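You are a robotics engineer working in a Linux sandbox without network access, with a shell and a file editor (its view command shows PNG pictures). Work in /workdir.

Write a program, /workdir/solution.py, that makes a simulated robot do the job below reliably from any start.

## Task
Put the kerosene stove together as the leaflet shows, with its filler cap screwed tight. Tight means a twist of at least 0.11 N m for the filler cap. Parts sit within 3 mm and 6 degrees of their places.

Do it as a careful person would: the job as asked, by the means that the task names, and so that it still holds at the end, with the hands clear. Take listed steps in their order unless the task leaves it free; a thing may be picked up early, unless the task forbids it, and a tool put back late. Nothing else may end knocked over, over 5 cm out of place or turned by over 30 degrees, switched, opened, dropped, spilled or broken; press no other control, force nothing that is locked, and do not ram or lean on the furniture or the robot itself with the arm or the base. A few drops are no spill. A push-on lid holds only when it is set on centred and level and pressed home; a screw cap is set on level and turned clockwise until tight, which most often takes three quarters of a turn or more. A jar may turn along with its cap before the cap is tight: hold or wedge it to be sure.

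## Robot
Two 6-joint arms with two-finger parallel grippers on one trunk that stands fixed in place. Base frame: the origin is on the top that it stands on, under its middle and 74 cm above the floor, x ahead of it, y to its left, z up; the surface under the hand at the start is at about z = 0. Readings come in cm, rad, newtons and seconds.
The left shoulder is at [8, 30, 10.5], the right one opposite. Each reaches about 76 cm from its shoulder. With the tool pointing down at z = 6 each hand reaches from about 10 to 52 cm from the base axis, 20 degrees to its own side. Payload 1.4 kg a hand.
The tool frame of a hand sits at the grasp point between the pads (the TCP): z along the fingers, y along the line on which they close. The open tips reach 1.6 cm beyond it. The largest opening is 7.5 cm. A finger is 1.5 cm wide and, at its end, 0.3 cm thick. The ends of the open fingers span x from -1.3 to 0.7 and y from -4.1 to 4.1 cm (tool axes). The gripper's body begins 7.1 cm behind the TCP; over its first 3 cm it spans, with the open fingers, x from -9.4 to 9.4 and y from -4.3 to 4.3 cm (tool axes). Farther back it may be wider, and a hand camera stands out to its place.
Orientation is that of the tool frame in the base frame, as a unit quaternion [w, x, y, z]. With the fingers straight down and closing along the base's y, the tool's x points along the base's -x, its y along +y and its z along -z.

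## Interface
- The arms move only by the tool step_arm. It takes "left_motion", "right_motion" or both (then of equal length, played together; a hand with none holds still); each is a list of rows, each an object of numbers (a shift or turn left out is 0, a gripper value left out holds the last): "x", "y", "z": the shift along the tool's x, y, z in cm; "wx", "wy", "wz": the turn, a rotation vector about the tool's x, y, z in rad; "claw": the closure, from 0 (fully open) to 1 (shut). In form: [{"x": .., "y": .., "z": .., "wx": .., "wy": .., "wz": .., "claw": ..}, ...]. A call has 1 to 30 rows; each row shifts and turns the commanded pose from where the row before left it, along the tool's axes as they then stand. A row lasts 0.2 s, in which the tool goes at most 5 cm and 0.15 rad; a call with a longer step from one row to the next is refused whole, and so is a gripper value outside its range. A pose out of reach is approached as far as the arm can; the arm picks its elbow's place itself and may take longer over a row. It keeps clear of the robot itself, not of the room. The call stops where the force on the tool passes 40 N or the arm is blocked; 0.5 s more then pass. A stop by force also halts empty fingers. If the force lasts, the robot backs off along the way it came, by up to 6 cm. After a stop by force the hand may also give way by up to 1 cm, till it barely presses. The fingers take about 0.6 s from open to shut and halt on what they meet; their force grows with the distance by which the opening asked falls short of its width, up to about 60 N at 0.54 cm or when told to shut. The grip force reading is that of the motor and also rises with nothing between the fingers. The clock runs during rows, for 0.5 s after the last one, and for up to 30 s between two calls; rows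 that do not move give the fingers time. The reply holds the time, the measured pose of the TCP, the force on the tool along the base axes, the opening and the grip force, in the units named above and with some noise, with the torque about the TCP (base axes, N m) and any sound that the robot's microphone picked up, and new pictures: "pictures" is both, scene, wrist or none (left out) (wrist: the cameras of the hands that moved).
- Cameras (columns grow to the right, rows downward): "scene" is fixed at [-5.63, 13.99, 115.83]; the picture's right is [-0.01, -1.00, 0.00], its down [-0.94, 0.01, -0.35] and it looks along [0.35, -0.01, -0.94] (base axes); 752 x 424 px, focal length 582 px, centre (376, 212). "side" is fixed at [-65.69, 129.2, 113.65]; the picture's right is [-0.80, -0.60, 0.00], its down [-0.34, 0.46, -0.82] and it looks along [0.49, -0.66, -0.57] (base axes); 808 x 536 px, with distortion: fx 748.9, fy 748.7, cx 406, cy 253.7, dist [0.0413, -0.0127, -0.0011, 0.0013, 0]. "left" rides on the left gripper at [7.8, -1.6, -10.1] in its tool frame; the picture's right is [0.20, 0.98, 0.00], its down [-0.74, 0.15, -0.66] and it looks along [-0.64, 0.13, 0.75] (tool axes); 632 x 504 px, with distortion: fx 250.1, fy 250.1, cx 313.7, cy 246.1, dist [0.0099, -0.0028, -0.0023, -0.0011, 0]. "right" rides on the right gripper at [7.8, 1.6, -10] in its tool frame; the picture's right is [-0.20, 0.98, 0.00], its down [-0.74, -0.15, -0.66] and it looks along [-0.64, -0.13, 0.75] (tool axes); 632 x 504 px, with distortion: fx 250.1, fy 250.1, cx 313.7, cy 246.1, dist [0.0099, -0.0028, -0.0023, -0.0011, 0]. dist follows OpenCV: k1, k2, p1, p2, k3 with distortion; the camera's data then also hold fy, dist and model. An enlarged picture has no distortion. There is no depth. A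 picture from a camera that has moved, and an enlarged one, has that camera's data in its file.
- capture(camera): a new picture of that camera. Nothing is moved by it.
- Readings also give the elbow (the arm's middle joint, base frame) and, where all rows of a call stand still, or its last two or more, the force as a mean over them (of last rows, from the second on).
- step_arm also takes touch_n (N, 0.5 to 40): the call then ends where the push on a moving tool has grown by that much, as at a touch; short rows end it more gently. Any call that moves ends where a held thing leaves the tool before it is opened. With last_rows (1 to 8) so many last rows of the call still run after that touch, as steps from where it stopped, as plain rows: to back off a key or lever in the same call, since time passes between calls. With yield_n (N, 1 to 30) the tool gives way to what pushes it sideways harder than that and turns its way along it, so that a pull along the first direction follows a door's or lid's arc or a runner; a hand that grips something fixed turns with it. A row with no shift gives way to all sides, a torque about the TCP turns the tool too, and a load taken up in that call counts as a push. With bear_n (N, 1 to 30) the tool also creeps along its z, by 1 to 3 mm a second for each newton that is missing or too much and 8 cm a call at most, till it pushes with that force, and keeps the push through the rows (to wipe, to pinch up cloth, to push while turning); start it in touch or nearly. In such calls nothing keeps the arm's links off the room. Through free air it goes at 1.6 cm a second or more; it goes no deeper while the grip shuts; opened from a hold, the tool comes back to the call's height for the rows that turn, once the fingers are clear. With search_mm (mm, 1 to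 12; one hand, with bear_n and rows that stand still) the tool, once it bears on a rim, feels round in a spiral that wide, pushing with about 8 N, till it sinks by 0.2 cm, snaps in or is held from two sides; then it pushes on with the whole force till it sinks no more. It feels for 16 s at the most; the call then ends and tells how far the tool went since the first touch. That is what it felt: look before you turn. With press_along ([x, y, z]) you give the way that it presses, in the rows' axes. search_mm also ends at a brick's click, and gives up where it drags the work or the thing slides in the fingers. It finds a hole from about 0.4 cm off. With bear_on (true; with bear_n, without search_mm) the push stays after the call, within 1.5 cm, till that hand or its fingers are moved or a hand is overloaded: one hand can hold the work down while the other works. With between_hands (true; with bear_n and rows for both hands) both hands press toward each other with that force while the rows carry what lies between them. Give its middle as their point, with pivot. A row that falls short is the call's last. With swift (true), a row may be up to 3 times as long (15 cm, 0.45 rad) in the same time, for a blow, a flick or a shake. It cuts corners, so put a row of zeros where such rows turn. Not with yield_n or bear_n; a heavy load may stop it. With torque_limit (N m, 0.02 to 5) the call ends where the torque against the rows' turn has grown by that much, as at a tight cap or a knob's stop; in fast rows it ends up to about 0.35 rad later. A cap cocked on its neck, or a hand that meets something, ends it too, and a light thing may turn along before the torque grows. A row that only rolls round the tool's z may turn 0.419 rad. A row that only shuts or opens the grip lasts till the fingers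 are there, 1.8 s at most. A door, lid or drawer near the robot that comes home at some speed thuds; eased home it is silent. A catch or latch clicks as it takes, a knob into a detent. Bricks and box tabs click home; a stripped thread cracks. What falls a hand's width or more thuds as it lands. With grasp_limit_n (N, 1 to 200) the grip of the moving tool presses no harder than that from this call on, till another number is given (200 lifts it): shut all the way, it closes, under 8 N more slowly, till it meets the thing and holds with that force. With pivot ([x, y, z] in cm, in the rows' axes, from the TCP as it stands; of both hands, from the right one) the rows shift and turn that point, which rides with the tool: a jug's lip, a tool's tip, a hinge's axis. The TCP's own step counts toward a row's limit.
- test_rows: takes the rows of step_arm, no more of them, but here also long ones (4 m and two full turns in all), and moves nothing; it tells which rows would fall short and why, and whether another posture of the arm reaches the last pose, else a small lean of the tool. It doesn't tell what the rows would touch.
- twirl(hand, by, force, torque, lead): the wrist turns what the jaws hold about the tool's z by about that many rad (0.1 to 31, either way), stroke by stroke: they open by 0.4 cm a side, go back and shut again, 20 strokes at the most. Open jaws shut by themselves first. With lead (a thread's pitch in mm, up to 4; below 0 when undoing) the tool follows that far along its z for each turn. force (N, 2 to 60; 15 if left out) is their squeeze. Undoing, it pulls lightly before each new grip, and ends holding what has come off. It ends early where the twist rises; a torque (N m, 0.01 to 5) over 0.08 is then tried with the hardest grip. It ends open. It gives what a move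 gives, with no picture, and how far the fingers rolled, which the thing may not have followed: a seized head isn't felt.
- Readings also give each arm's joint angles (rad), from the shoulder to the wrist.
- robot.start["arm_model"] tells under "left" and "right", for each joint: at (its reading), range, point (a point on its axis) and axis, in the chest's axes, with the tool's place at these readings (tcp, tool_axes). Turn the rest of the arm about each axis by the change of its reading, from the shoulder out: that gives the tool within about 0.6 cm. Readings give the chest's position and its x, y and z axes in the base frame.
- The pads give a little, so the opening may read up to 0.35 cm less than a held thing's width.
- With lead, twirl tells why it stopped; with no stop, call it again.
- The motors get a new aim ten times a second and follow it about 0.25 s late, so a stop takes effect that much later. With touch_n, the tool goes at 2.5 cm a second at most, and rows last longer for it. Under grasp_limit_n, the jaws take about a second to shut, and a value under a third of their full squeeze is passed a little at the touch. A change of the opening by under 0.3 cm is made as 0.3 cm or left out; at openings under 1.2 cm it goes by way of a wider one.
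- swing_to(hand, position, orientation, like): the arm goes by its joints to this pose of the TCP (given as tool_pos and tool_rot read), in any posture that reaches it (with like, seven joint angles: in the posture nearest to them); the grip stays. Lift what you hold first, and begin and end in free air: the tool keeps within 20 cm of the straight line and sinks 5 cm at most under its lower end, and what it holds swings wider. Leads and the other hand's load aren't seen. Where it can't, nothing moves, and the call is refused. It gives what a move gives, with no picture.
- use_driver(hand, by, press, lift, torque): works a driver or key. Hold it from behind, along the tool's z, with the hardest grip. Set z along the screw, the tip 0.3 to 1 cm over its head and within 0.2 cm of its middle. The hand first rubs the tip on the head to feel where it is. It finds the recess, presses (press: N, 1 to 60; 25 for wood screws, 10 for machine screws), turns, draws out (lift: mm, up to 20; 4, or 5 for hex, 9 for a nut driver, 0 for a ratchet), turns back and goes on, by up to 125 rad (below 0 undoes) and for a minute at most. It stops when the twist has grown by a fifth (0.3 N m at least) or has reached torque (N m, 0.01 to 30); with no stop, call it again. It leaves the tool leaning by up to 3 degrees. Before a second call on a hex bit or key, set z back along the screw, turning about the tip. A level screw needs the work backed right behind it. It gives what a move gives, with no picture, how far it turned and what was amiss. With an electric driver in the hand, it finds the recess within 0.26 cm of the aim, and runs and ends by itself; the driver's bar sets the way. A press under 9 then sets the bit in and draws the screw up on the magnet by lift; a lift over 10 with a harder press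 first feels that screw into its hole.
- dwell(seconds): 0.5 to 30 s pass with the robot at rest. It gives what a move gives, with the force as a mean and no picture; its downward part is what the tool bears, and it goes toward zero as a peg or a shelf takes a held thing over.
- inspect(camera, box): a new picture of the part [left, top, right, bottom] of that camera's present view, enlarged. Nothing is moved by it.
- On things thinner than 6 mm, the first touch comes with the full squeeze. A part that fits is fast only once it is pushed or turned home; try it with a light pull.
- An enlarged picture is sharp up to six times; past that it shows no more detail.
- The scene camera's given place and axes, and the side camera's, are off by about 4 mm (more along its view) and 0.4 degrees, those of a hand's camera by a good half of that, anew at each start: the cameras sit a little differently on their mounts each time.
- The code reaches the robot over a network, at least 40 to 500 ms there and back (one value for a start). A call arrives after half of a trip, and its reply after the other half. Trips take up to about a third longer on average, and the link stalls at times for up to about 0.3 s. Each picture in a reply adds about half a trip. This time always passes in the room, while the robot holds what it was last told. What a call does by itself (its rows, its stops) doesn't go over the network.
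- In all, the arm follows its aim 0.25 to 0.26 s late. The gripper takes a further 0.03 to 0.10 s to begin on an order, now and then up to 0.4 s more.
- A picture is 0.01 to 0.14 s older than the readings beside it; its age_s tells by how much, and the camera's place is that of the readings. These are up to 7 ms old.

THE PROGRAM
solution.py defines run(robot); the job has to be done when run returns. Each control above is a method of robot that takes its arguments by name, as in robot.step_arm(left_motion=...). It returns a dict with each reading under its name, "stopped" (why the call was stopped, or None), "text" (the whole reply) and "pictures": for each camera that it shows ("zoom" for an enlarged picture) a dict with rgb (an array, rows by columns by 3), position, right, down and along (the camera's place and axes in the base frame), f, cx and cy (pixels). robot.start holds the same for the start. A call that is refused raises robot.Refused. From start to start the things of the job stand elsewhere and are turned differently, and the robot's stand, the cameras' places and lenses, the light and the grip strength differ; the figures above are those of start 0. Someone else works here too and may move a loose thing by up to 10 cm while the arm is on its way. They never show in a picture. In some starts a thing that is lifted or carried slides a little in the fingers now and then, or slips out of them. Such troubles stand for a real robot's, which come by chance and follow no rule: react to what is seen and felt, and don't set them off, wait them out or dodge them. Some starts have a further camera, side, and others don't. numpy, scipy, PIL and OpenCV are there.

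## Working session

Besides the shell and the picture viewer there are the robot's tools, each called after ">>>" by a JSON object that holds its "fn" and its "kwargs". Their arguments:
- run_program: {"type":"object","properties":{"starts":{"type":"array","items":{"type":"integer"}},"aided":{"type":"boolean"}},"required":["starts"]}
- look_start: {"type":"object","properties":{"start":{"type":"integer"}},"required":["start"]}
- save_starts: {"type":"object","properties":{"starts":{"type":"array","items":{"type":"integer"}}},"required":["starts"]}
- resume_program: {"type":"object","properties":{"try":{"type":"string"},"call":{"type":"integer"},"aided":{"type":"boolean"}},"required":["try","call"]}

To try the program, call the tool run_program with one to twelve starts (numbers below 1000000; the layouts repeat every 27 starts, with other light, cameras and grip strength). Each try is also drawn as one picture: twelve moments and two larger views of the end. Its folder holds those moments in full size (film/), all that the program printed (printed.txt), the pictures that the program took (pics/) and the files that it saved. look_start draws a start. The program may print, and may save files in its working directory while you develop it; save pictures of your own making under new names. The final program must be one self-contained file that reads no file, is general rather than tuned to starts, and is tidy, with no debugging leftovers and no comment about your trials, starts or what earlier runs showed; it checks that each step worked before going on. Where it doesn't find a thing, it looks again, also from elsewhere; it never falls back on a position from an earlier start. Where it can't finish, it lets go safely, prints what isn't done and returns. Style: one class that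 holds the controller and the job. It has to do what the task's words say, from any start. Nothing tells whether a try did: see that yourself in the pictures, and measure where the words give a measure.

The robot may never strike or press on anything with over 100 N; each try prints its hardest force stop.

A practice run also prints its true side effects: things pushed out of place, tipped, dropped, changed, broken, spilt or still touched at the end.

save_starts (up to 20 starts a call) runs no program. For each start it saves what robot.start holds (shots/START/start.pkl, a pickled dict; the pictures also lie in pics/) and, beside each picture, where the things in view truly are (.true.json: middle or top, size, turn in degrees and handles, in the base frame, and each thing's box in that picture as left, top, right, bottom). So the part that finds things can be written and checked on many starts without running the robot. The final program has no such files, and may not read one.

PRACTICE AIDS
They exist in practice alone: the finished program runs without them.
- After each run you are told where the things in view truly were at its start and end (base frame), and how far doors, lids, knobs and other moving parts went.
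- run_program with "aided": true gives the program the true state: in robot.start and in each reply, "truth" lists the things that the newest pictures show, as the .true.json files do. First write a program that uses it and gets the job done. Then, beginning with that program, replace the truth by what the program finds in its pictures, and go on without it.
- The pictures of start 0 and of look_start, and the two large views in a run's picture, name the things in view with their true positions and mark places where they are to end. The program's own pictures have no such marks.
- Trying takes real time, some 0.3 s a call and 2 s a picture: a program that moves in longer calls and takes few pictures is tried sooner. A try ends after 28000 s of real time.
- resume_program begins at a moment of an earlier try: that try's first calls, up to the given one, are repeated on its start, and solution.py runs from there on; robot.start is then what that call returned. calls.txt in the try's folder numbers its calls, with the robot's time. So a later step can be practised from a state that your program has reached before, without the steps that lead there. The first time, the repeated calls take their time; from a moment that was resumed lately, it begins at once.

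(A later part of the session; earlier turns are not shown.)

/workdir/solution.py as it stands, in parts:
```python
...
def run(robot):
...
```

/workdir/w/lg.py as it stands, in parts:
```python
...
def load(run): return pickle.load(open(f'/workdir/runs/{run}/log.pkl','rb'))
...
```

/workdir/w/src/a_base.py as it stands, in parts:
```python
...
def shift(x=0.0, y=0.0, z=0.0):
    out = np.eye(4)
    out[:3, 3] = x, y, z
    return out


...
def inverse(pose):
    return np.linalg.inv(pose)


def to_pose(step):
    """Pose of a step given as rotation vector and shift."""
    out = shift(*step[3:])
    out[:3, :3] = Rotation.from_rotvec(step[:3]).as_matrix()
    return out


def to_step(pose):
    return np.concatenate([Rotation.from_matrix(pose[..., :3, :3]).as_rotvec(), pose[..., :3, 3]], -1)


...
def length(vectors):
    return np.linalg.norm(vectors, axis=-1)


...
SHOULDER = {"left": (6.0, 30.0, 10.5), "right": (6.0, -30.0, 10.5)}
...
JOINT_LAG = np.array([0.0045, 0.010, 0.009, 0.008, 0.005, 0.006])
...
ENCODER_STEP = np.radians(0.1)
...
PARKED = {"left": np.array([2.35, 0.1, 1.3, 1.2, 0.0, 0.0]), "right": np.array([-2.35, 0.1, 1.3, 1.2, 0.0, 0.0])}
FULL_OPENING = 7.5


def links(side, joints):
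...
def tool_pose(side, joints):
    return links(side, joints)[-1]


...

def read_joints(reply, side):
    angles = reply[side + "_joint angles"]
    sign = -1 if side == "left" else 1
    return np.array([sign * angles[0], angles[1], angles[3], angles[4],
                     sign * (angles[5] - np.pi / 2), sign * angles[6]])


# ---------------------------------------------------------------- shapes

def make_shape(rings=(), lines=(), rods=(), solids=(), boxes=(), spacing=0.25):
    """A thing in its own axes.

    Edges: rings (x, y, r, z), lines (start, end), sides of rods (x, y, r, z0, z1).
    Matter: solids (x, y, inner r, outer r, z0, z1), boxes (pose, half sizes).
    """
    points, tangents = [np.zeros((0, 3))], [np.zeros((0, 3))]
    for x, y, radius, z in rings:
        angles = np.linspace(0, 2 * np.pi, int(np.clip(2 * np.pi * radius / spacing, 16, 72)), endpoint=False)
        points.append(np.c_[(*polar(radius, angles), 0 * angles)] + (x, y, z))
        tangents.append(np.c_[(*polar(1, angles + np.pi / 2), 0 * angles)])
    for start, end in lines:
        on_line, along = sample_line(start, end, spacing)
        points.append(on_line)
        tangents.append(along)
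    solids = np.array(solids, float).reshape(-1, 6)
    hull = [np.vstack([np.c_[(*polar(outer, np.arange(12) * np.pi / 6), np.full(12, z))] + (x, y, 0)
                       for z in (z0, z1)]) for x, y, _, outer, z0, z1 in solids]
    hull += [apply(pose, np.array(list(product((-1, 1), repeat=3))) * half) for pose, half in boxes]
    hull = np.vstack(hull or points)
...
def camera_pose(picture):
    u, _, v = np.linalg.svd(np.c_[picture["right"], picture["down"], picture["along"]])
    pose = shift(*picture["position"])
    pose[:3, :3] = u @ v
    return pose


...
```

```bash
cd /workdir; cat w/src/b_est.py; cat w/build.py w/dbg.py w/t20.py w/s_survey.py
```

```text
# How each kind of thing is sought: the levels of its outline, and over which angle that outline repeats.
SOUGHT = {"tank": ((6.07, 8.7), 0), "plate": ((2.1, 0.5), 0), "drum": ((7.8,), 0), "wide sleeve": ((9.8,), 0),
          "narrow sleeve": ((11.4,), 0), "spreader": ((1.3,), 0), "wick rack": ((2.4, 7.04), np.pi),
          "leg rack": ((3.4, 14.27), np.pi), "cap": ((1.46,), 0), "support": ((3.3,), np.pi)}
ON_TABLE = (0.002, 0.002, 0.03, 0.4, 0.4, 0.02)
ARM_DRIFT = np.array([0.0015, 0.0015, 0.0015, 0.0025, 0.0025, 0.003])
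MODEL_NOISE = np.diag([0.002] * 3 + [0.015] * 3) ** 2


class Trouble(Exception):
    """A step that did not work."""


class StoveBuilder:
    """Finds the parts, plans the grips and carries out the leaflet's steps."""

    def __init__(self, robot):
        self.robot = robot
        self.reply = robot.start
        self.state, self.spread = np.zeros(0), np.zeros((0, 0))
        self.things = []
        self.wood = self.table = None
        self.scene = self.new_thing("camera", None, camera_pose(robot.start["pictures"]["scene"]),
                                    (0.007, 0.007, 0.007, 0.4, 0.4, 0.9))
        self.trunk = self.new_thing("trunk", None, np.eye(4), np.zeros(6))
        self.arms = [self.new_arm(side) for side in SHOULDER]
        self.leaflet, self.tank, self.plate, self.drum, self.wide, self.narrow, self.spreader, self.cap = (
            self.new_thing(kind) for kind in
            ("leaflet", "tank", "plate", "drum", "wide sleeve", "narrow sleeve", "spreader", "cap"))
        self.wick_rack, self.leg_rack = self.new_thing("wick rack"), self.new_thing("leg rack")
        self.wicks = [self.new_thing("wick tube", self.wick_rack, shift(*at, RACK_FLOOR), (0.02, 0.02, 0, 0.04, 0.04, 0.02))
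                      for at in WICK_RACK_HOLES]
        self.legs = [self.new_thing("leg", self.leg_rack, shift(*at, RACK_FLOOR), (0.015, 0.015, 0, 0.04, 0.04, 0.02))
                     for at in LEG_RACK_HOLES]
        self.supports = [self.new_thing("support") for _ in SLOTS]

    # ------------------------------------------------------------ what is where

    def new_block(self, doubts):
        """Adds unknowns with these standard deviations to the filter."""
        block_ = slice(len(self.state), len(self.state) + len(doubts))
        self.state = np.pad(self.state, (0, len(doubts)))
        self.spread = np.pad(self.spread, (0, len(doubts)))
        self.spread[block_, block_] = np.diag(np.square(doubts))
        return block_

    def new_thing(self, kind, parent=None, base=None, doubts=np.zeros(6)):
        thing = Record(kind=kind, shape=SHAPES.get(kind), parent=parent, base=base, block=self.new_block(doubts),
                       arm=None, placed=False, number=len(self.things))
        self.things.append(thing)
        return thing

    def new_arm(self, side):
        joints = read_joints(self.reply, side)
        arm = Record(side=side, joints=joints, command=joints, play=np.zeros(6), bias=np.zeros(6),
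                     opening=self.reply[side + "_grip_width"], held=None,
                     errors=self.new_block([0.03] * 6 + [0.01, 0.01, 0.015] + [0.0015] * 3),
                     drift=self.new_block(ARM_DRIFT))
        self.state[arm.errors][6:] = 0.005, 0.005, 0.025, 0.003, 0.001, 0.001
        arm.hand = self.new_thing("hand", None, np.eye(4))
        arm.hand.arm = arm
        arm.body = self.new_thing("arm", None, np.eye(4))
        arm.body.shape = arm_shape(side, joints)
        mount = inverse(tool_pose(side, joints)) @ camera_pose(self.reply["pictures"][side])
        arm.camera = self.new_thing("camera", arm.hand, mount, (0.003, 0.003, 0.003, 0.15, 0.15, 0.3))
        return arm

    def put(self, thing, parent, base, doubts=np.zeros(6)):
        """Starts a thing's estimate anew, at a pose in the axes of its parent."""
        thing.parent, thing.base = parent, base
        self.state[thing.block] = self.spread[thing.block] = self.spread[:, thing.block] = 0
        self.spread[thing.block, thing.block] = np.diag(np.square(doubts))

    def loosen(self, block_, doubts):
        self.spread[block_, block_] += np.diag(np.square(doubts))

    def joint_errors(self, arm, joints, play):
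        """Matrix that gives, from the filter's state, what the true joints differ from their readings."""
        errors = np.zeros((6, len(self.state)))
        errors[:, arm.drift] = np.eye(6)
        errors[:, arm.errors] = np.c_[np.eye(6), np.eye(6)[:, 1:4] * gravity_load(arm.side, joints),
                                      np.diag(play)[:, [0, 4, 5]]]
        return errors

    def true_joints(self, arm):
        return arm.joints + self.joint_errors(arm, arm.joints, arm.play) @ self.state

    def frame(self, thing):
        """A thing's pose, and the small step in base axes that each unknown gives it."""
        if thing is None:
            return np.eye(4), np.zeros((6, len(self.state)))
        if thing.arm:
            arm, joints = thing.arm, self.true_joints(thing.arm)
            return tool_pose(arm.side, joints), joint_screws(arm.side, joints) @ self.joint_errors(arm, arm.joints, arm.play)
        pose, slopes = self.frame(thing.parent)
        pose = pose @ thing.base @ to_pose(self.state[thing.block])
        slopes[:, thing.block] += adjoint(pose)
        return pose, slopes

    def pose(self, thing, within=None):
        """A thing's pose in base axes or in those of another thing."""
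        if within is not None:
            return inverse(self.pose(within)) @ self.pose(thing)
        if thing.arm:
            return tool_pose(thing.arm.side, self.true_joints(thing.arm))
        return (np.eye(4) if thing.parent is None else self.pose(thing.parent)) @ thing.base @ to_pose(self.state[thing.block])

    def known(self, thing):
        return thing is None or (thing.base is not None and self.known(thing.parent))

    def solid_things(self):
        return [thing for thing in self.things if thing.shape and self.known(thing)]

    def family(self, thing):
        """The thing and all that stands in it."""
        return [thing] + [member for child in self.things if child.parent is thing for member in self.family(child)]

    def relative(self, view, thing):
        """A thing's pose in a view's camera axes, and how the unknowns move it in its own axes."""
        (camera, camera_slopes), (pose, slopes) = self.frame(view.camera), self.frame(thing)
        return inverse(camera) @ pose, adjoint(inverse(pose)) @ (slopes - camera_slopes)

    def edges_in_view(self, view, thing, whole=False):
        """The edge points of a thing, or of its whole family, that nothing hides; in the thing's axes."""
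        camera, own = self.pose(view.camera), inverse(self.pose(thing))
        eye, points, tangents = camera[:3, 3], [], []
        for member in self.family(thing) if whole else [thing]:
            pose = self.pose(member)
            on_edge, along = outline(member.shape, apply(inverse(pose), eye))
            points.append(apply(pose, on_edge))
            tangents.append(along @ pose[:3, :3].T)
        points, tangents = np.vstack(points), np.vstack(tangents)
        ahead = apply(inverse(camera), points)
        keep = in_picture(view, project(view, ahead)) & (ahead[:, 2] > 2)
        for other in self.solid_things():
            if keep.any() and not (other.kind == "arm" and view.camera is not self.scene):
                local = inverse(self.pose(other))
                keep[keep] = ~hidden_by(other.shape, apply(local, points[keep]), apply(local, eye))
        return apply(own, points[keep]), tangents[keep] @ own[:3, :3].T

    def match(self, view, thing, whole=False, extra=np.zeros(6)):
        """Fits a thing to a view without changing the estimate; extra is further doubt about its pose."""
        points, tangents = self.edges_in_view(view, thing, whole)
        if len(points) < 12:
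            return Record(share=0.0, surprise=0.0, count=0)
        pose, slopes = self.relative(view, thing)
        spread = slopes @ self.spread @ slopes.T + MODEL_NOISE + np.diag(np.square(extra))
        fit = match_outline(view, pose, spread, points, tangents)
        fit.pose, fit.extra = pose @ to_pose(fit.step), extra
        return fit

    def accept(self, view, thing, fit):
        """Takes a fit into the filter."""
        self.loosen(thing.block, fit.extra)
        before = self.state.copy()
        for _ in range(3):
            pose, slopes = self.relative(view, thing)
            spread = slopes @ self.spread @ slopes.T + MODEL_NOISE
            step = to_step(inverse(pose) @ fit.pose) + slopes @ (self.state - before)
            self.state = before + self.spread @ slopes.T @ np.linalg.solve(spread, step)
        gain = self.spread @ slopes.T
        self.spread = self.spread - gain @ np.linalg.solve(np.eye(6) + fit.information @ spread, fit.information) @ gain.T
        self.spread = (self.spread + self.spread.T) / 2

    def see(self, view, thing, least=0.45, **options):
        """Whether the thing shows where it is expected; if so, the estimate is improved."""
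        fit = self.match(view, thing, **options)
        good = fit.share > least and fit.surprise < 40
        if good:
            self.accept(view, thing, fit)
        return good

    # ------------------------------------------------------------ finding things

    def scene_view(self):
        """The scene camera's picture, pieced together from enlarged parts."""
        picture = self.robot.capture(camera="scene")["pictures"]["scene"]
        height, width = picture["rgb"].shape[:2]
        view = make_view(picture, self.scene)
        view.rgb, view.dist = np.zeros((3 * height, 3 * width, 3), np.uint8), None
        view.focal, view.centre = 3 * view.focal, 3 * view.centre + 1
        for column, row in product(range(3), repeat=2):
            left, top = int(column * 0.33 * width), int(row * 0.33 * height)
            box = [left, top, left + int(0.34 * width), top + int(0.34 * height)]
            tile = make_view(self.robot.inspect(camera="scene", box=box)["pictures"]["zoom"], self.scene)
            scale = view.focal / tile.focal
            cv2.warpAffine(tile.rgb, np.c_[np.diag(scale), view.centre - scale * tile.centre], view.rgb.shape[1::-1],
                           view.rgb, cv2.INTER_LINEAR, cv2.BORDER_TRANSPARENT)
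        return view

    def learn_table(self, view):
        """Notes the colour and extent of the table, and where the leaflet stands."""
        rgb = edge_map(view, self.pose(view.camera), 0)[1].astype(np.float32) + 4
        middle = rgb[np.ix_(abs(MAP_Y) < 40, abs(MAP_X - 30) < 25)].reshape(-1, 3)
        wood = np.median(middle[middle[:, 0] > middle[:, 1]], 0)
        tint = np.log(cv2.blur(rgb, (3, 3)) / wood)
        wooden = (tint.max(-1) - tint.min(-1) < 0.28) & (tint.mean(-1) > -1)
        wooden = cv2.morphologyEx(wooden.astype(np.uint8), cv2.MORPH_OPEN, np.ones((7, 7), np.uint8))
        _, labels, sizes, _ = cv2.connectedComponentsWithStats(wooden)
        largest = np.argwhere(labels == 1 + sizes[1:, cv2.CC_STAT_AREA].argmax())
        self.table = np.zeros_like(wooden)
        cv2.fillConvexPoly(self.table, cv2.convexHull(largest[:, ::-1].astype(np.int32)), 1)
        self.find_leaflet(view, np.clip(tint[..., 2], 0, 0.7) * self.table)

    def find_leaflet(self, view, paper):
        """The leaflet's foot is a straight border between paper and wood, with wood at both ends."""
        best = -np.inf, None
        coarse = cv2.resize(paper, None, fx=0.5, fy=0.5, interpolation=cv2.INTER_AREA)
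        step = 2 * MAP_STEP

        def strip(yaw, x0, x1, y0, y1):
            spots = apply(turn(2, yaw), [(x0, y0, 0), (x1, y0, 0), (x1, y1, 0), (x0, y1, 0)])[:, :2] / step + 56
            kernel = cv2.fillConvexPoly(np.zeros((113, 113), np.float32), np.round(spots * 8).astype(np.int32), 1, shift=3)
            return cv2.filter2D(coarse, -1, kernel / kernel.sum(), borderType=cv2.BORDER_CONSTANT)

        for yaw in np.radians(np.arange(-90, 90, 3)):
            merit = (3 * strip(yaw, 0.3, 2.5, -20.7, 20.7) - 2 * strip(yaw, -2.5, -0.3, -20.7, 20.7)
                     - strip(yaw, 0, 2, 21.5, 25) - strip(yaw, 0, 2, -25, -21.5))
            row, column = np.unravel_index(merit.argmax(), merit.shape)
            if merit.max() > best[0]:
                best = merit.max(), planar(MAP_X[2 * column], MAP_Y[2 * row], yaw)
        self.put(self.leaflet, None, best[1], (0, 0, 0.02, 0.5, 0.8, 0))
        self.see(view, self.leaflet, 0.25)

    def proposals(self, view, thing):
        """Likely poses of a thing that stands on the table."""
        levels, period = SOUGHT[thing.kind]
        self.put(thing, None, np.eye(4))
        members = [(member.shape, self.pose(member)) for member in self.family(thing)]
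        thing.base = None
        points = np.vstack([apply(pose, shape.points) for shape, pose in members])
        tangents = np.vstack([shape.tangents @ pose[:3, :3].T for shape, pose in members])
        layers = [(edge_map(view, self.pose(view.camera), level)[0], points[chosen], tangents[chosen]) for level in levels
                  for chosen in [(abs(points[:, 2] - level) < 0.06) & (abs(tangents[:, 2]) < 0.1)] if chosen.any()]
        best, yaws = np.zeros((2,) + self.table.shape, np.float32)
        for yaw in np.arange(0, period or 0.001, 0.45 / thing.shape.radius):
            merit = sum(level_merit(*layer, yaw) for layer in layers) / len(layers)
            yaws[merit > best] = yaw
            best = np.maximum(best, merit)
        return peaks(best * self.table, yaws, 40)

    def best_turn(self, view, thing, pose):
        """The turn of a round thing at which its holes and sockets lie on edges."""
        seen = inverse(self.pose(view.camera)) @ pose
        shape = thing.shape
        low = np.maximum(project(view, apply(seen, shape.hull)).min(0) - 10, 0).astype(int)
        high = (project(view, apply(seen, shape.hull)).max(0) + 10).astype(int)
        field = cv2.GaussianBlur(edge_field(*gradients(view.rgb[low[1]:high[1], low[0]:high[0]])), (0, 0), 1)

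        def merit(yaw):
            pixels, normals, _ = edge_geometry(view, seen @ turn(2, yaw), shape.points[::2], shape.tangents[::2])
            return (pick_pixels(field, (pixels - low)[None])[0] * doubled(normals)).sum()

        return pose @ turn(2, max(np.radians(np.arange(-180, 180, 1.5)), key=merit))

    def is_free(self, thing, pose):
        """Whether a thing could stand at this pose without being inside another."""
        rim = apply(pose, np.vstack([thing.shape.hull * (0.85, 0.85, 0), (0, 0, 0)]) + (0, 0, 0.4))
        for other in self.solid_things():
            local = apply(inverse(self.pose(other)), rim)
            if other is self.leaflet:
                inside = (local[:, 0] > 0) & (abs(local[:, 1]) < 22)
            elif len(other.shape.solids) and other is not self.trunk:
                inside = length(local[:, :2]) < other.shape.radius
            else:
                inside = distance_to(other.shape, local) < 0
            if inside.any() and other not in self.family(thing):
                return False
        return True

    def find(self, view, thing):
        """Seeks a thing anywhere on the table."""
        best = None
        for pose in [pose for pose in self.proposals(view, thing) if self.is_free(thing, pose)][:6]:
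            if thing in (self.tank, self.plate):
                pose = self.best_turn(view, thing, pose)
            self.put(thing, None, pose, ON_TABLE)
            fit = self.match(view, thing, whole=True)
            fit.base = pose
            if best is None or fit.share > best.share:
                best = fit
        if best is None or best.share < 0.3:
            thing.base = None
            return False
        self.put(thing, None, best.base, ON_TABLE)
        self.accept(view, thing, best)
        return True

import glob
s=''.join(open(f).read() for f in sorted(glob.glob('/workdir/w/src/[a-z]_*.py')))
open('/workdir/w/stove.py','w').write(s)
import sys,pickle,time,cv2,numpy as np,json
sys.path.insert(0,'/workdir/w')
from mont import mont
np.set_printoptions(precision=3,suppress=True,linewidth=200)
import stove as S
from stove import *
def overlay(b,view,things,k=1,im=None,col=(0,0,255)):
    if im is None: im=cv2.resize(np.ascontiguousarray(view.rgb[...,::-1]),None,fx=k,fy=k,interpolation=cv2.INTER_CUBIC if k>1 else cv2.INTER_AREA)
    for t in things:
        P,_=b.edges_in_view(view,t)
        for u in project(view,apply(b.pose(t,view.camera),P)): cv2.circle(im,(int(((u[0]+.5)*k-.5)*8),int(((u[1]+.5)*k-.5)*8)),5,col,-1,cv2.LINE_AA,3)
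    return im
from dbg import *
class R:
    def __init__(s,L): s.start=L[0][2]; s.q=[r for n,k,r in L if k.get('camera')=='scene']
    def capture(s,**k): return s.q.pop(0)
    inspect=capture
ims=[]
for s in map(int,sys.argv[1:]):
    L=pickle.load(open(f'runs/008_start{s}/log.pkl','rb')); b=StoveBuilder(R(L)); t0=time.time()
    for a in b.arms: a.body.shape=arm_shape(a.side,np.array([0,-1.1,1,-.3,0,0]))
    v=b.scene_view(); b.learn_table(v); m=b.match; log=[]
    def mm(*a,**k):
        f=m(*a,**k); log.append(round(f.share,2)); return f
    b.match=mm; out=[]
    for t in [b.tank,b.plate,b.drum,b.wide,b.narrow,b.spreader,b.wick_rack,b.leg_rack,b.cap]+b.supports:
        log.clear(); ok=b.find(v,t); out.append(f'{t.kind} {[float(x) for x in sorted(log)[::-1][:2]]}')
    print(s,'%.0fs'%(time.time()-t0),'; '.join(out))
    im=edge_map(v,b.pose(b.scene),0)[1][...,::-1].copy(); im[b.table==0]//=2
    for t in b.solid_things():
        if t.kind not in ('arm','trunk'):
            P=apply(b.pose(t),t.shape.points); e=b.pose(b.scene)[:3,3]; P=e+(P-e)*(e[2]/(e[2]-P[:,2:]))
            for u in (P[:,:2]-(MAP_X[0],MAP_Y[0]))/MAP_STEP: cv2.circle(im,(int(u[0]),int(u[1])),1,(0,0,255),-1)
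    ims.append(im.transpose(1,0,2)[::-1,::-1])
mont(ims,3,'w/m0.png',1,labels=sys.argv[1:])
import sys; sys.path.insert(0,'/workdir/w')
from dev import *
def both(d,Q):
    rows={}
    A={h:ik(h,d.cmd[h]) for h in BASE}
    n=1
    while True:
        P={h:[fk(h,A[h]+(Q[h]-A[h])*i/n) for i in range(1,n+1)] for h in BASE}
        rows={h:d.rows(h,P[h],step=4.9,turn=.148) for h in BASE}
        if all(len(r)==n for r in rows.values()): break
        n+=1
    for i in range(0,n,30): r=d.call('step_arm',**{h+'_motion':rows[h][i:i+30] for h in BASE})
    for h in BASE: d.cmd[h]=P[h][-1]
    if r['stopped']: print(r['stopped'])
def run(robot):
    t0=time.time()
    d=Dev(robot)
    both(d,{h:d.q(h)+[0,-.45,-.1,0,0,0] for h in BASE})
    for h in BASE: d.call('capture',camera=h); d.call('inspect',camera=h,box=[158,140,474,392])
    both(d,{h:np.array([0,-1.1,1.0,-.3,0,0]) for h in BASE})
    p=d.call('capture',camera='scene')['pictures']['scene']
    for i in range(3):
        for j in range(3):
            x=i*248; y=j*140
            d.call('inspect',camera='scene',box=[x,y,x+256,y+144])
    d.save(); print('wall',round(time.time()-t0),d.r['t'])
```

View /workdir/start0/pics/000_side.png

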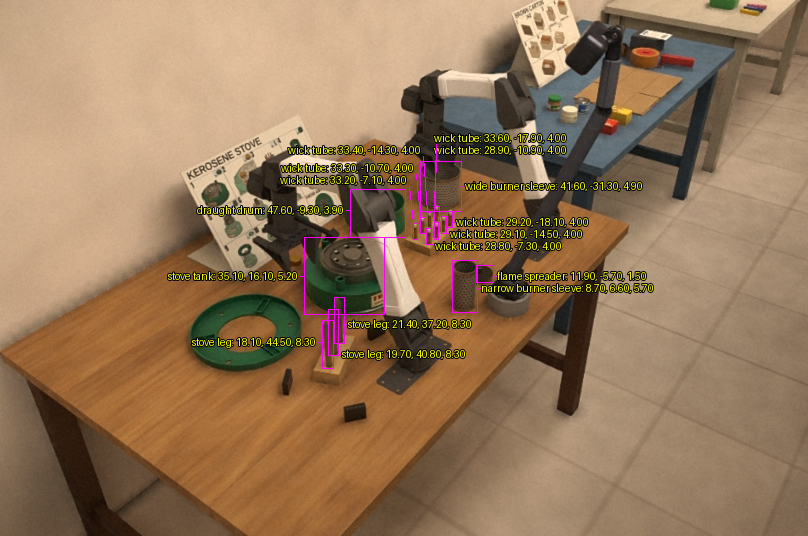

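View /workdir/w/m0.png

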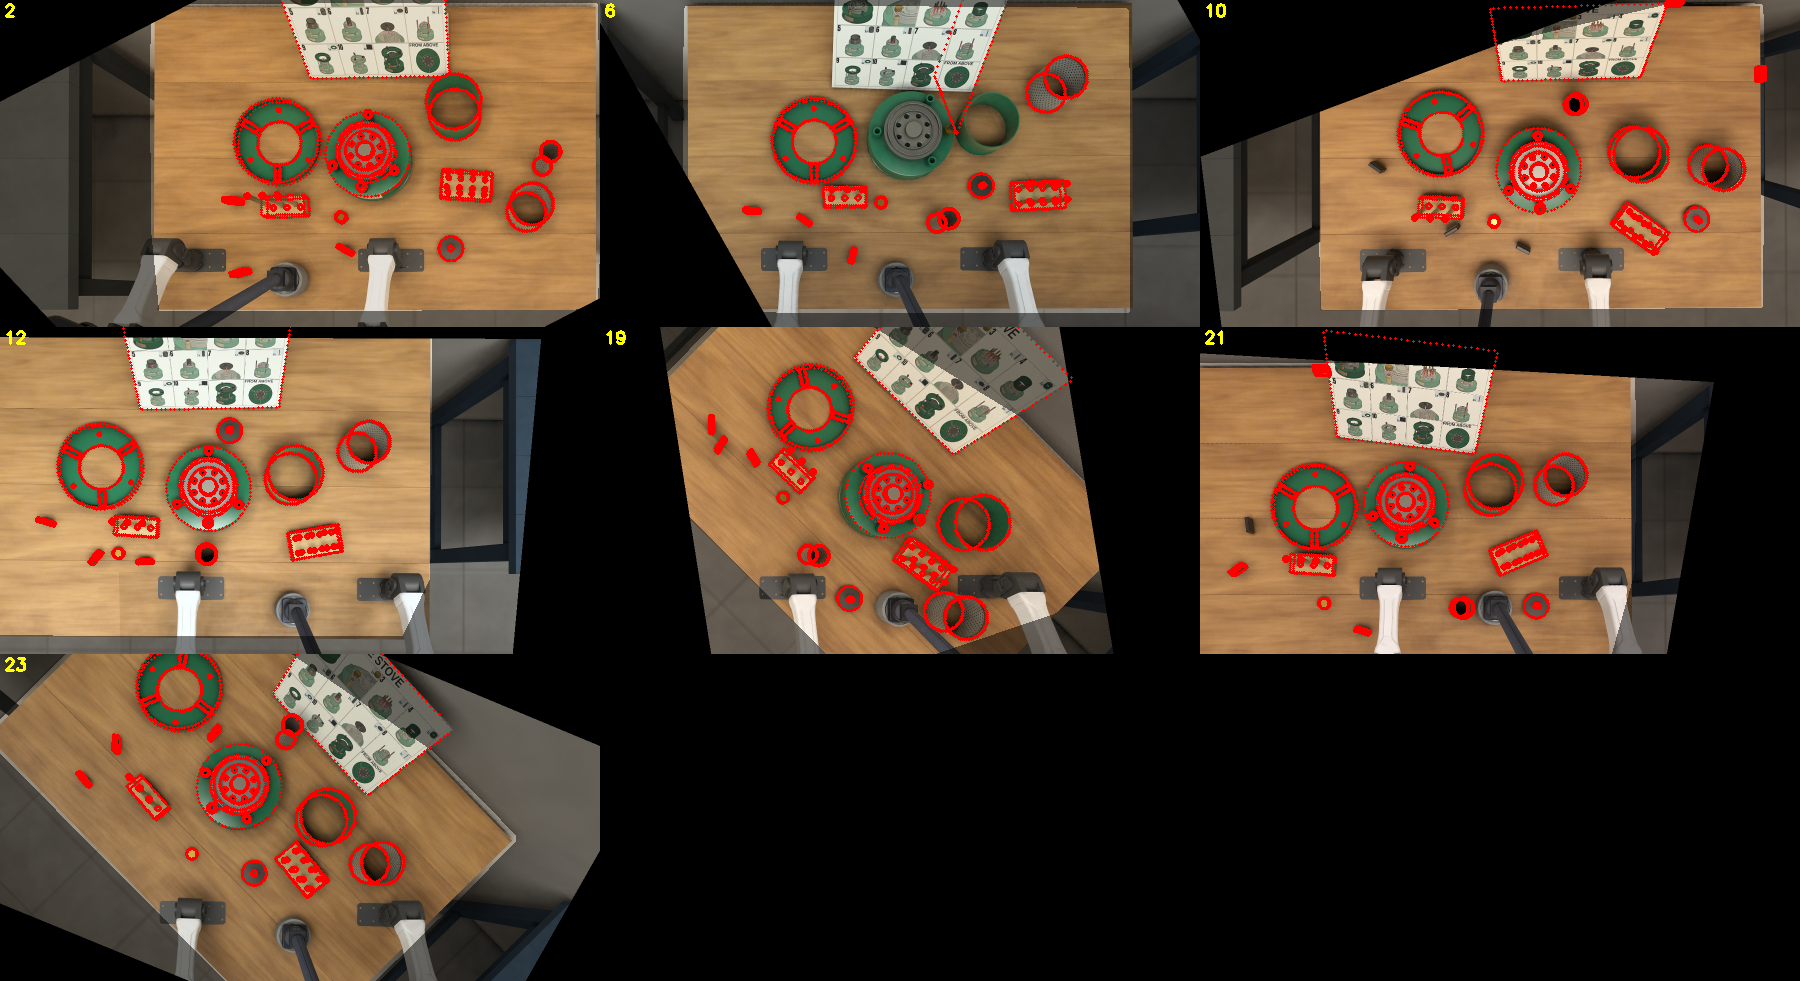

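```bash
cd /workdir; cat w/dev.py w/mont.py w/lg.py; ls -la runs/006_start25 runs/008_start6; head -c 1500 shots/0/pics/*scene.true.json
```

```text
import numpy as np, pickle, time
from kin import *
np.set_printoptions(precision=3,suppress=True,linewidth=200)
class Dev:
    def __init__(s,robot):
        s.robot=robot; s.r=robot.start; s.log=[('start',{},dict(robot.start))]
        s.cmd={h:read_pose(s.r,h) for h in BASE}
    def call(s,name,**k):
        t0=time.time()
        r=getattr(s.robot,name)(**k)
        s.dt=time.time()-t0
        if 'left_tool_pos' in r: s.r=r
        s.log.append((name,dict(k,cmd={h:T.copy() for h,T in s.cmd.items()}),dict(r)))
        return r
    def save(s): pickle.dump(s.log,open('log.pkl','wb'))
    def rows(s,h,Ts,claw=None,step=4.5,turn=0.14):
        out=[]; T0=s.cmd[h]
        for T in Ts:
            D=inv(T0)@T; w=logr(D[:3,:3])
            n=int(max(1,np.ceil(np.linalg.norm(D[:3,3])/step),np.ceil(np.linalg.norm(w)/turn)))
            P=T0
            for i in range(1,n+1):
                Q=T0@pose(rotv(w*i/n),D[:3,3]*i/n); d=inv(P)@Q; P=Q
                row=dict(zip(('x','y','z','wx','wy','wz'),map(float,np.r_[d[:3,3],logr(d[:3,:3])])))
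                if claw is not None: row['claw']=claw
                out.append(row)
            T0=T
        return out
    def move(s,h,Ts,claw=None,step=4.5,turn=0.14,hold=0,**k):
        if not isinstance(Ts,list): Ts=[Ts]
        rows=s.rows(h,Ts,claw,step,turn)+[{'x':0.0}]*hold; s.cmd[h]=Ts[-1]
        for i in range(0,len(rows),30):
            kk=dict(k)
            if i+30<len(rows): kk.pop('pictures',None)
            r=s.call('step_arm',**{h+'_motion':rows[i:i+30]},**kk)
            if r['stopped']: print('STOP',r['stopped']); break
        return r
    def jmove(s,h,T,**k):
        a=ik(h,s.cmd[h]); b=ik(h,T); assert ok(b,0),(b,T)
        n=int(np.ceil(np.abs(b-a).max()/0.08))+1
        return s.move(h,[fk(h,a+(b-a)*i/n) for i in range(1,n+1)],**k)
    def q(s,h): return canon(h,s.r[h+'_joint angles'])
    def show(s,h,tag=''):
        M=read_pose(s.r,h); qc=ik(h,s.cmd[h])
        print(tag,'t',s.r['t'],'pos',M[:3,3],'dpos',M[:3,3]-s.cmd[h][:3,3],'dq',(s.q(h)-qc) if qc is not None else None,'F',s.r[h+'_force'],'M',s.r[h+'_wrist_torque'],'w',s.r[h+'_grip_width'],s.r[h+'_finger_force'],'wall %.1f'%s.dt)
def quat(R):
    x=Rot.from_matrix(R).as_quat(); return [float(v) for v in (x[3],x[0],x[1],x[2])]
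def zoom(d,cam,c,k):
    p=d.robot.start['pictures'][cam]; H,W=p['rgb'].shape[:2]; v=np.array(c)-p['position']
    u=np.array([p['cx']+p['f']*v@p['right']/(v@p['along']), p['cy']+p['f']*v@p['down']/(v@p['along'])])
    u=np.clip(u,[W/k/2+1,H/k/2+1],[W-W/k/2-1,H-H/k/2-1])
    return d.call('inspect',camera=cam,box=[int(x) for x in (u[0]-W/k/2,u[1]-H/k/2,u[0]+W/k/2,u[1]+H/k/2)])
def swing(d,h,T):
    r=d.call('swing_to',hand=h,position=[float(x) for x in T[:3,3]],orientation=quat(T[:3,:3])); d.cmd[h]=T
import sys, numpy as np, cv2
def mont(files, cols, out, scale=1.0, crop=None, labels=None):
    ims=[]
    for i,f in enumerate(files):
        im=cv2.imread(f) if isinstance(f,str) else f
        if crop: im=im[crop[1]:crop[3],crop[0]:crop[2]]
        if scale!=1: im=cv2.resize(im,None,fx=scale,fy=scale,interpolation=cv2.INTER_AREA if scale<1 else cv2.INTER_CUBIC)
        im=im.copy()
        if labels: cv2.putText(im,str(labels[i]),(4,16),0,0.55,(0,255,255),2)
        ims.append(im)
    h=max(i.shape[0] for i in ims); w=max(i.shape[1] for i in ims)
    rows=(len(ims)+cols-1)//cols
    M=np.zeros((rows*h,cols*w,3),np.uint8)
    for i,im in enumerate(ims):
        M[i//cols*h:i//cols*h+im.shape[0], i%cols*w:i%cols*w+im.shape[1]]=im
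    cv2.imwrite(out,M)
import pickle,sys,cv2,numpy as np
sys.path.insert(0,'/workdir/w')
from kin import *
from mont import mont
np.set_printoptions(precision=3,suppress=True,linewidth=200)
def load(run): return pickle.load(open(f'/workdir/runs/{run}/log.pkl','rb'))
def pics(L,cam=None):
    out=[]
    for i,(n,k,r) in enumerate(L):
        for c,p in (r.get('pictures') or {}).items():
            if cam is None or c in cam: out.append((i,c,p,r))
    return out
def bgr(p): return np.ascontiguousarray(p['rgb'][...,::-1])
def grid(im,k=2,step=50,org=(0,0)):
    im=cv2.resize(im,None,fx=k,fy=k,interpolation=cv2.INTER_CUBIC)
    for x in range((-org[0])%step,im.shape[1]//k,step):
        for y in range((-org[1])%step,im.shape[0]//k,step): cv2.circle(im,(int(x*k+k/2),int(y*k+k/2)),1,(0,255,255),-1)
        cv2.putText(im,str(x+org[0]),(x*k,12),0,0.4,(255,255,255),1)
    for y in range((-org[1])%step,im.shape[0]//k,step): cv2.putText(im,str(y+org[1]),(0,y*k+4),0,0.4,(255,255,255),1)
    return im
import json
def fpic(path):
    p=json.load(open(path+'.json')); p={k:(np.array(v,float) if isinstance(v,list) else v) for k,v in p.items()}
    p['rgb']=cv2.imread(path+'.png')[...,::-1].copy(); return p
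runs/006_start25:
total 37628
drwxr-xr-x  4 agent agent     4096 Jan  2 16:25 .
drwxr-xr-x 19 agent agent     4096 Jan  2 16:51 ..
-rw-r--r--  1 agent agent      710 Jan  1  1970 calls.txt
drwxr-xr-x  2 agent agent     4096 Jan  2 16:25 film
-rw-r--r--  1 agent agent  1259271 Jan  1  1970 film.png
-rw-r--r--  1 agent agent 37236673 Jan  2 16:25 log.pkl
drwxr-xr-x  2 agent agent     4096 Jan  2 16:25 pics
-rw-r--r--  1 agent agent     5360 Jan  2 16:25 printed.txt
-rw-r--r--  1 agent agent     1279 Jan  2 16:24 solution.py

runs/008_start6:
total 18156
drwxr-xr-x  4 agent agent     4096 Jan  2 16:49 .
drwxr-xr-x 19 agent agent     4096 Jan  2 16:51 ..
-rw-r--r--  1 agent agent      268 Jan  1  1970 calls.txt
drwxr-xr-x  2 agent agent     4096 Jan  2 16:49 film
-rw-r--r--  1 agent agent   978452 Jan  1  1970 film.png
-rw-r--r--  1 agent agent 17582442 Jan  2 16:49 log.pkl
drwxr-xr-x  2 agent agent     4096 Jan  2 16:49 pics
-rw-r--r--  1 agent agent       12 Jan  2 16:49 printed.txt
-rw-r--r--  1 agent agent     1068 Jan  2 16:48 solution.py
{"time_s": 0.0, "things": [{"name": "stove tank", "centre": [35.1, 16.1, 5.2], "size": [24.0, 24.0, 10.4], "yaw": -97.0, "tilt": 0, "foot_top_z": [0.0, 10.4], "box": [301, 153, 422, 276]}, {"name": "wick tube", "centre": [28.8, -7.3, 4.0], "size": [1.2, 1.2, 6.3], "yaw": -88.0, "tilt": 0, "foot_top_z": [0.8, 7.1], "box": [474, 235, 484, 248]}, {"name": "wick tube", "centre": [28.9, -10.9, 4.0], "size": [1.2, 1.2, 6.3], "yaw": -88.0, "tilt": 0, "foot_top_z": [0.8, 7.1], "box": [492, 234, 502, 247]}, {"name": "wick tube", "centre": [29.1, -14.5, 4.0], "size": [1.2, 1.2, 6.3], "yaw": -88.0, "tilt": 0, "foot_top_z": [0.8, 7.1], "box": [510, 234, 521, 246]}, {"name": "wick tube", "centre": [29.2, -18.1, 4.0], "size": [1.2, 1.2, 6.3], "yaw":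 -88.0, "tilt": 0, "foot_top_z": [0.8, 7.1], "box": [527, 233, 539, 245]}, {"name": "wick tube", "centre": [33.2, -7.1, 4.0], "size": [1.2, 1.2, 6.3], "yaw": -88.0, "tilt": 0, "foot_top_z": [0.8, 7.1], "box": [472, 214, 481, 227]}, {"name": "wick tube", "centre": [33.3, -10.7, 4.0], "size": [1.2, 1.2, 6.3], "yaw": -88.0, "tilt": 0, "foot_top_z": [0.8, 7.1], "box": [489, 213, 499, 226]}, {"name": "wick tube", "centre": [33.4, -14.3, 4.0], "size": [1.2, 1.2, 6.3], "yaw": -88.0, "tilt": 0, "foot_top_z": [0.8, 7.1], "box": [507, 212, 517, 225]}, {"name": "wick tube", "centre": [33.6, -17.9, 4.0], "size": [1.2, 1.2, 6.3], "yaw": -88.0, "tilt": 0, "foot_top_z": [0.8, 7.1], "box": [524, 212, 535, 224]}, {"name": "draught drum", "centre": [47.6, -9.3, 3
```

```bash
cd /workdir; df -h . | tail -1; du -sh runs shots; ls runs/008_start6/pics | head -40 | tr '\n' ' '; cat runs/008_start6/calls.txt | tr '\n' ';'; du -sh runs/006_start25/pics; ls runs/006_start25/pics | wc -l; cat runs/008_start6/printed.txt; python3 - <<'E'
import pickle
L=pickle.load(open('runs/008_start6/log.pkl','rb'))
print(L[1][2]['text'][:1500])
print({k:v for k,v in L[3][2]['pictures']['left'].items() if k!='rgb'} if 'left' in L[3][2]['pictures'] else [ (n,list(r.get('pictures') or {})) for n,k,r in L])
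E
```

```text
/dev/vda        252G  2.2G   79G   3% /
504M	runs
236M	shots
000_left.json 000_left.png 000_right.json 000_right.png 000_scene.json 000_scene.png 000_side.json 000_side.png 002_left.json 002_left.png 003_zoom.json 003_zoom.png 004_right.json 004_right.png 005_zoom.json 005_zoom.png 008_scene.json 008_scene.png 009_zoom.json 009_zoom.png 010_zoom.json 010_zoom.png 011_zoom.json 011_zoom.png 012_zoom.json 012_zoom.png 013_zoom.json 013_zoom.png 014_zoom.json 014_zoom.png 015_zoom.json 015_zoom.png 016_zoom.json 016_zoom.png 017_zoom.json 017_zoom.png 1 1.4 s step_arm;2 1.6 s capture;3 1.8 s inspect;4 2.0 s capture;5 2.2 s inspect;6 8.3 s step_arm;7 8.5 s capture;8 8.7 s inspect;9 9.0 s inspect;10 9.2 s inspect;11 9.4 s inspect;12 9.6 s inspect;13 9.8 s inspect;14 10.0 s inspect;15 10.2 s inspect;16 10.4 s inspect;18M	runs/006_start25/pics
76
wall 20 8.3
t: 1.4
left_tool_pos: [36.62, 29.51, 27.81]
left_tool_rot: [0.257, 0.002, 0.966, -0.005]
left_force: [0.5, 0.3, 0.9]
left_wrist_torque: [-0.08, 0.06, 0.01]
left_grip_width: 7.5
left_finger_force: 0.0
left_joint angles: [0.012, -0.019, 0.0, 1.244, 1.396, 1.566, 0.009]
left_elbow: [7.49, 30.0, 36.91]
right_tool_pos: [16.66, -51.78, 25.24]
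right_tool_rot: [0.148, 0.005, 0.964, -0.222]
right_force: [0.1, 1.4, -3.8]
right_wrist_torque: [-0.04, -0.01, -0.04]
right_grip_width: 7.5
right_finger_force: 0.1
right_joint angles: [-0.956, -0.396, 0.0, 1.7, 1.3, 1.587, -0.951]
right_elbow: [1.3, -23.32, 34.88]
left joints allow a turn about the tool's z of: [2.094, -2.094]
right joints allow a turn about the tool's z of: [3.316, -1.047]
chest position: [0.02, -0.0, 10.52]
chest axes: [[1.0, 0.0, 0.0], [0.0, 1.0, 0.0], [0.0, 0.0, 1.0]]
[('start', ['scene', 'right', 'left', 'side']), ('step_arm', []), ('capture', ['left']), ('inspect', ['zoom']), ('capture', ['right']), ('inspect', ['zoom']), ('step_arm', []), ('capture', ['scene']), ('inspect', ['zoom']), ('inspect', ['zoom']), ('inspect', ['zoom']), ('inspect', ['zoom']), ('inspect', ['zoom']), ('inspect', ['zoom']), ('inspect', ['zoom']), ('inspect', ['zoom']), ('inspect', ['zoom'])]
```

```bash
cd /workdir; python3 - <<'E'
s=open('w/src/b_est.py').read()
s=s.replace("""play=np.zeros(6), bias=np.zeros(6),
""","""play=np.zeros(6), bias=np.zeros(6),
                     lag=JOINT_LAG.copy(), in_step=False,
""")
s=s.replace("""        mount = inverse(tool_pose(side, joints)) @ camera_pose(self.reply["pictures"][side])
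""","""        mount = inverse(read_tool(self.reply, side)) @ camera_pose(self.reply["pictures"][side])
""")
open('w/src/b_est.py','w').write(s)
s=open('w/src/a_base.py').read()
s=s.replace('''    return np.array([sign * angles[0], angles[1], angles[3], angles[4],
                     sign * (angles[5] - np.pi / 2), sign * angles[6]])
''','''    return np.array([sign * angles[0], angles[1], angles[3], angles[4],
                     sign * (angles[5] - np.pi / 2), sign * angles[6]])


def paced(side, postures, pace):
    """Postures for successive rows along a way, starting and ending gently; pace 1 is the top speed."""
    dense = np.vstack([postures[:1]] + [np.linspace(a, b, int(abs(b - a).max() / 0.03) + 2)[1:]
                                        for a, b in zip(postures, postures[1:])])
    poses = tool_pose(side, dense)
    steps = to_step(inverse(poses[:-1]) @ poses[1:])
    effort = np.maximum(length(steps[:, :3]) / ROW_TURN, length(steps[:, 3:]) / ROW_SHIFT) / pace
    effort = np.cumsum(np.r_[0, np.maximum(effort, abs(np.diff(dense, axis=0)).max(1) / 0.3) + 1e-9])
    count = int(effort[-1] + 1 + min(effort[-1], 2))
    speeds = np.minimum(np.minimum(np.arange(1, count + 1) / 2, np.arange(count, 0, -1) / 3), 1)
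    reached = np.cumsum(np.r_[0, speeds]) / speeds.sum() * effort[-1]
    return np.stack([np.interp(reached, effort, joint) for joint in dense.T], 1)


def rows_between(start, end):
    """Rows of step_arm that take the commanded pose from one place to another."""
    step = to_step(inverse(start) @ end)
    count = int(max(length(step[:3]) / ROW_TURN, length(step[3:]) / ROW_SHIFT)) + 1
    poses = np.array([to_pose(step * k / count) for k in range(count + 1)])
    return [dict(zip(("wx", "wy", "wz", "x", "y", "z"), row.tolist())) for row in to_step(inverse(poses[:-1]) @ poses[1:])]
''').replace('''def read_joints(reply, side):
''','''def read_tool(reply, side):
    pose = shift(*reply[side + "_tool_pos"])
    pose[:3, :3] = Rotation.from_quat(np.roll(reply[side + "_tool_rot"], -1)).as_matrix()
    return pose


def read_joints(reply, side):
''').replace("FULL_OPENING = 7.5\n","FULL_OPENING = 7.5\nROW_SHIFT, ROW_TURN = 4.95, 0.148\n")
open('w/src/a_base.py','w').write(s)
E
python3 - <<'E'
import sys; sys.path.insert(0,'/workdir/w')
import subprocess; subprocess.run(['python3','/workdir/w/build.py'])
from dbg import *
# how exact are the joint readings, snapped or not, against the tool position and the camera pose?
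L=pickle.load(open('/workdir/runs/006_start25/log.pkl','rb'))
for side in SHOULDER:
    e=[];e2=[];M=[];M2=[];fr=[]
    for n,k,r in L:
        if side+'_tool_pos' in r and side in (r.get('pictures') or {}):
            q=read_joints(r,side); qs=np.round(q/ENCODER_STEP)*ENCODER_STEP
            fr.append((q-qs)*1000)
            e.append(tool_pose(side,q)[:3,3]-r[side+'_tool_pos']); e2.append(tool_pose(side,qs)[:3,3]-r[side+'_tool_pos'])
            M.append(to_step(inverse(tool_pose(side,q))@camera_pose(r['pictures'][side]))); M2.append(to_step(inverse(tool_pose(side,qs))@camera_pose(r['pictures'][side])))
    print(side,len(e),np.mean(e,0),np.std(e,0),np.mean(e2,0),np.std(e2,0)); print(np.abs(fr).max(0)); print(np.std(M,0)*1000,np.std(M2,0)*1000)
print(L[0][2]['pictures']['left']['position'],L[0][2]['pictures']['left']['right'])
E
```

```text
left 17 [ 0.001 -0.007  0.007] [0.017 0.022 0.023] [-0.003 -0.006  0.01 ] [0.016 0.019 0.023]
[0.496 0.484 0.49  0.415 0.431 0.492]
[ 0.697  0.63   0.753 16.655 15.179 19.728] [ 0.614  0.662  0.554 15.022 14.198 20.886]
right 17 [ 0.003  0.003 -0.001] [0.029 0.031 0.025] [ 0.002  0.003 -0.004] [0.019 0.024 0.025]
[0.466 0.5   0.499 0.487 0.448 0.489]
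[ 0.608  1.033  1.    25.101 25.704 18.734] [ 0.613  0.708  0.714 17.582 22.88  20.743]
[31.89 27.91 22.86] [-0.203  0.979 -0.005]
```

```bash
cd /workdir; python3 - <<'E'
import sys; sys.path.insert(0,'/workdir/w')
from dbg import *
L=pickle.load(open('/workdir/runs/006_start25/log.pkl','rb'))
for side in SHOULDER:
    A=[];B=[];C=[]
    for n,k,r in L:
        if side+'_tool_pos' in r and side in (r.get('pictures') or {}):
            q=read_joints(r,side); qs=np.round(q/ENCODER_STEP)*ENCODER_STEP
            T=tool_pose(side,qs); Tr=read_tool(r,side); Cm=camera_pose(r['pictures'][side])
            A.append(to_step(inverse(T)@Tr)); B.append(to_step(inverse(T)@Cm)); C.append(to_step(inverse(Tr)@Cm))
    print(side,'tool vs fk',np.std(A,0)*1000,'\n cam vs fk',np.std(B,0)*1000,'\n cam vs tool',np.std(C,0)*1000)
L=pickle.load(open('/workdir/runs/009_start12/log.pkl','rb'))
for n,k,r in L[5:11]:
    if 'right_tool_pos' in r: print(list(k)[:1],r['right_tool_pos'],r['right_joint angles'],r['left_tool_pos'],r['left_joint angles'])
E
```

```text
left tool vs fk [ 1.03   0.741  1.247 20.02  16.754 21.243] 
 cam vs fk [ 0.614  0.662  0.554 15.022 14.198 20.886] 
 cam vs tool [ 1.156  0.751  0.846 11.025 18.243 17.26 ]
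right tool vs fk [ 0.764  0.976  0.807 22.984 20.041 24.926] 
 cam vs fk [ 0.613  0.708  0.714 17.582 22.88  20.743] 
 cam vs tool [ 0.746  0.825  0.739 13.428 18.468 24.371]
['right_motion'] [30.12, -49.85, 20.24] [-0.731, 0.021, 0.0, 1.496, 1.264, 1.555, 0.253] [39.64, 29.51, 12.68] [0.01, 0.435, 0.0, 1.288, 1.428, 1.564, 0.009]
['right_motion'] [30.12, -49.99, 20.31] [-0.733, 0.023, 0.0, 1.492, 1.262, 1.562, 0.255] [39.64, 29.51, 12.68] [0.01, 0.435, 0.0, 1.288, 1.428, 1.564, 0.009]
['right_motion'] [30.04, -50.17, 20.48] [-0.747, 0.023, 0.0, 1.485, 1.265, 1.545, 0.253] [39.64, 29.51, 12.68] [0.01, 0.435, 0.0, 1.288, 1.428, 1.564, 0.009]
['right_motion'] [30.04, -50.15, 20.5] [-0.747, 0.021, 0.0, 1.487, 1.264, 1.546, 0.257] [39.64, 29.51, 12.68] [0.01, 0.435, 0.0, 1.288, 1.428, 1.564, 0.009]
['right_motion'] [30.05, -50.05, 20.46] [-0.74, 0.021, 0.0, 1.489, 1.264, 1.552, 0.258] [39.64, 29.51, 12.68] [0.01, 0.435, 0.0, 1.288, 1.428, 1.564, 0.009]
['right_motion'] [29.69, -48.96, 18.66] [-0.717, 0.045, 0.0, 1.524, 1.29, 1.555, 0.243] [39.64, 29.51, 12.68] [0.01, 0.435, 0.0, 1.288, 1.428, 1.564, 0.009]
```

```bash
cd /workdir; python3 - <<'E'
import sys; sys.path.insert(0,'/workdir/w')
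from dbg import *
from scipy.optimize import least_squares
L=pickle.load(open('/workdir/runs/006_start25/log.pkl','rb'))
for side in SHOULDER:
    A=[];B=[];J=[]
    for n,k,r in L:
        if side+'_tool_pos' in r and side in (r.get('pictures') or {}):
            q=read_joints(r,side); qs=np.round(q/ENCODER_STEP)*ENCODER_STEP
            T=tool_pose(side,qs); Tr=read_tool(r,side); Cm=camera_pose(r['pictures'][side])
            A.append(Tr[:3,3]-T[:3,3]); B.append((T,Cm))
    M=to_pose(np.mean([to_step(inverse(T)@C) for T,C in B],0))
    Bp=np.array([C[:3,3]-(T@M)[:3,3] for T,C in B]); A=np.array(A)
    print(side,[round(np.corrcoef(A[:,i],Bp[:,i])[0,1],2) for i in range(3)]); print(np.c_[A,Bp][:8]*10)
E
```

```text
left [np.float64(0.26), np.float64(0.71), np.float64(0.62)]
[[-0.069 -0.217 -0.176  0.035 -0.242  0.204]
 [ 0.18  -0.1   -0.131  0.357  0.082 -0.062]
 [ 0.049  0.153 -0.409  0.025 -0.073 -0.261]
 [ 0.405  0.035 -0.063 -0.071  0.005 -0.053]
 [ 0.205  0.34   0.069  0.184  0.276  0.184]
 [-0.014  0.073  0.438 -0.191 -0.062  0.126]
 [ 0.035  0.058 -0.375 -0.167 -0.07  -0.325]
 [-0.022 -0.196 -0.203 -0.001 -0.032 -0.205]]
right [np.float64(0.56), np.float64(0.85), np.float64(0.44)]
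[[ 0.009 -0.366  0.098 -0.082 -0.224  0.333]
 [-0.025  0.071 -0.357  0.305  0.054 -0.308]
 [-0.094 -0.085  0.098  0.135  0.015 -0.067]
 [ 0.138 -0.092 -0.259 -0.156 -0.133  0.282]
 [ 0.468 -0.111  0.552  0.105 -0.117  0.211]
 [-0.002  0.354 -0.243  0.063  0.197  0.051]
 [ 0.025 -0.393  0.29   0.089 -0.407  0.042]
 [-0.202  0.054  0.099 -0.18   0.289  0.025]]
```

```bash
cd /workdir; python3 - <<'E'
import sys; sys.path.insert(0,'/workdir/w')
from dbg import *
from scipy.optimize import least_squares
L=pickle.load(open('/workdir/runs/006_start25/log.pkl','rb'))
for side in SHOULDER:
    D=[]
    for n,k,r in L:
        if side+'_tool_pos' in r and side in (r.get('pictures') or {}):
            q=read_joints(r,side); qs=np.round(q/ENCODER_STEP)*ENCODER_STEP
            D.append((qs,read_tool(r,side),camera_pose(r['pictures'][side])))
    Q=np.array([d[0] for d in D]); T=np.array([d[1] for d in D]); C=np.array([d[2] for d in D])
    M0=to_pose(to_step(inverse(tool_pose(side,Q))@C).mean(0))
    def f(x):
        F=tool_pose(side,Q+x[6:].reshape(-1,6)*1e-3); M=M0@to_pose(x[:6]*1e-3)
        a=to_step(inverse(F)@T)/([.0006]*3+[.003]*3); b=to_step(inverse(F@M)@C)/([.0003]*3+[.003]*3)
        return np.r_[a.ravel(),b.ravel(),x[6:]/.5]
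    s=least_squares(f,np.zeros(6+Q.size)); n=Q.size
    print(side,s.fun[:n].reshape(-1,6).std(0),s.fun[n:2*n].reshape(-1,6).std(0)); print(s.x[6:].reshape(-1,6).std(0),abs(s.x[6:].reshape(-1,6)).max(0))
E
```

```text
left [1.28  0.906 1.377 1.508 1.938 2.653] [1.265 1.608 0.607 2.016 2.223 2.589]
[0.451 0.402 0.55  0.585 0.669 0.559] [0.954 0.919 1.387 1.284 1.232 1.171]
right [1.041 1.332 1.185 1.776 1.735 3.431] [1.197 1.189 0.726 1.947 2.107 3.537]
[0.577 0.626 0.443 0.378 0.64  0.521] [1.053 1.279 1.166 0.765 1.148 0.97 ]
```

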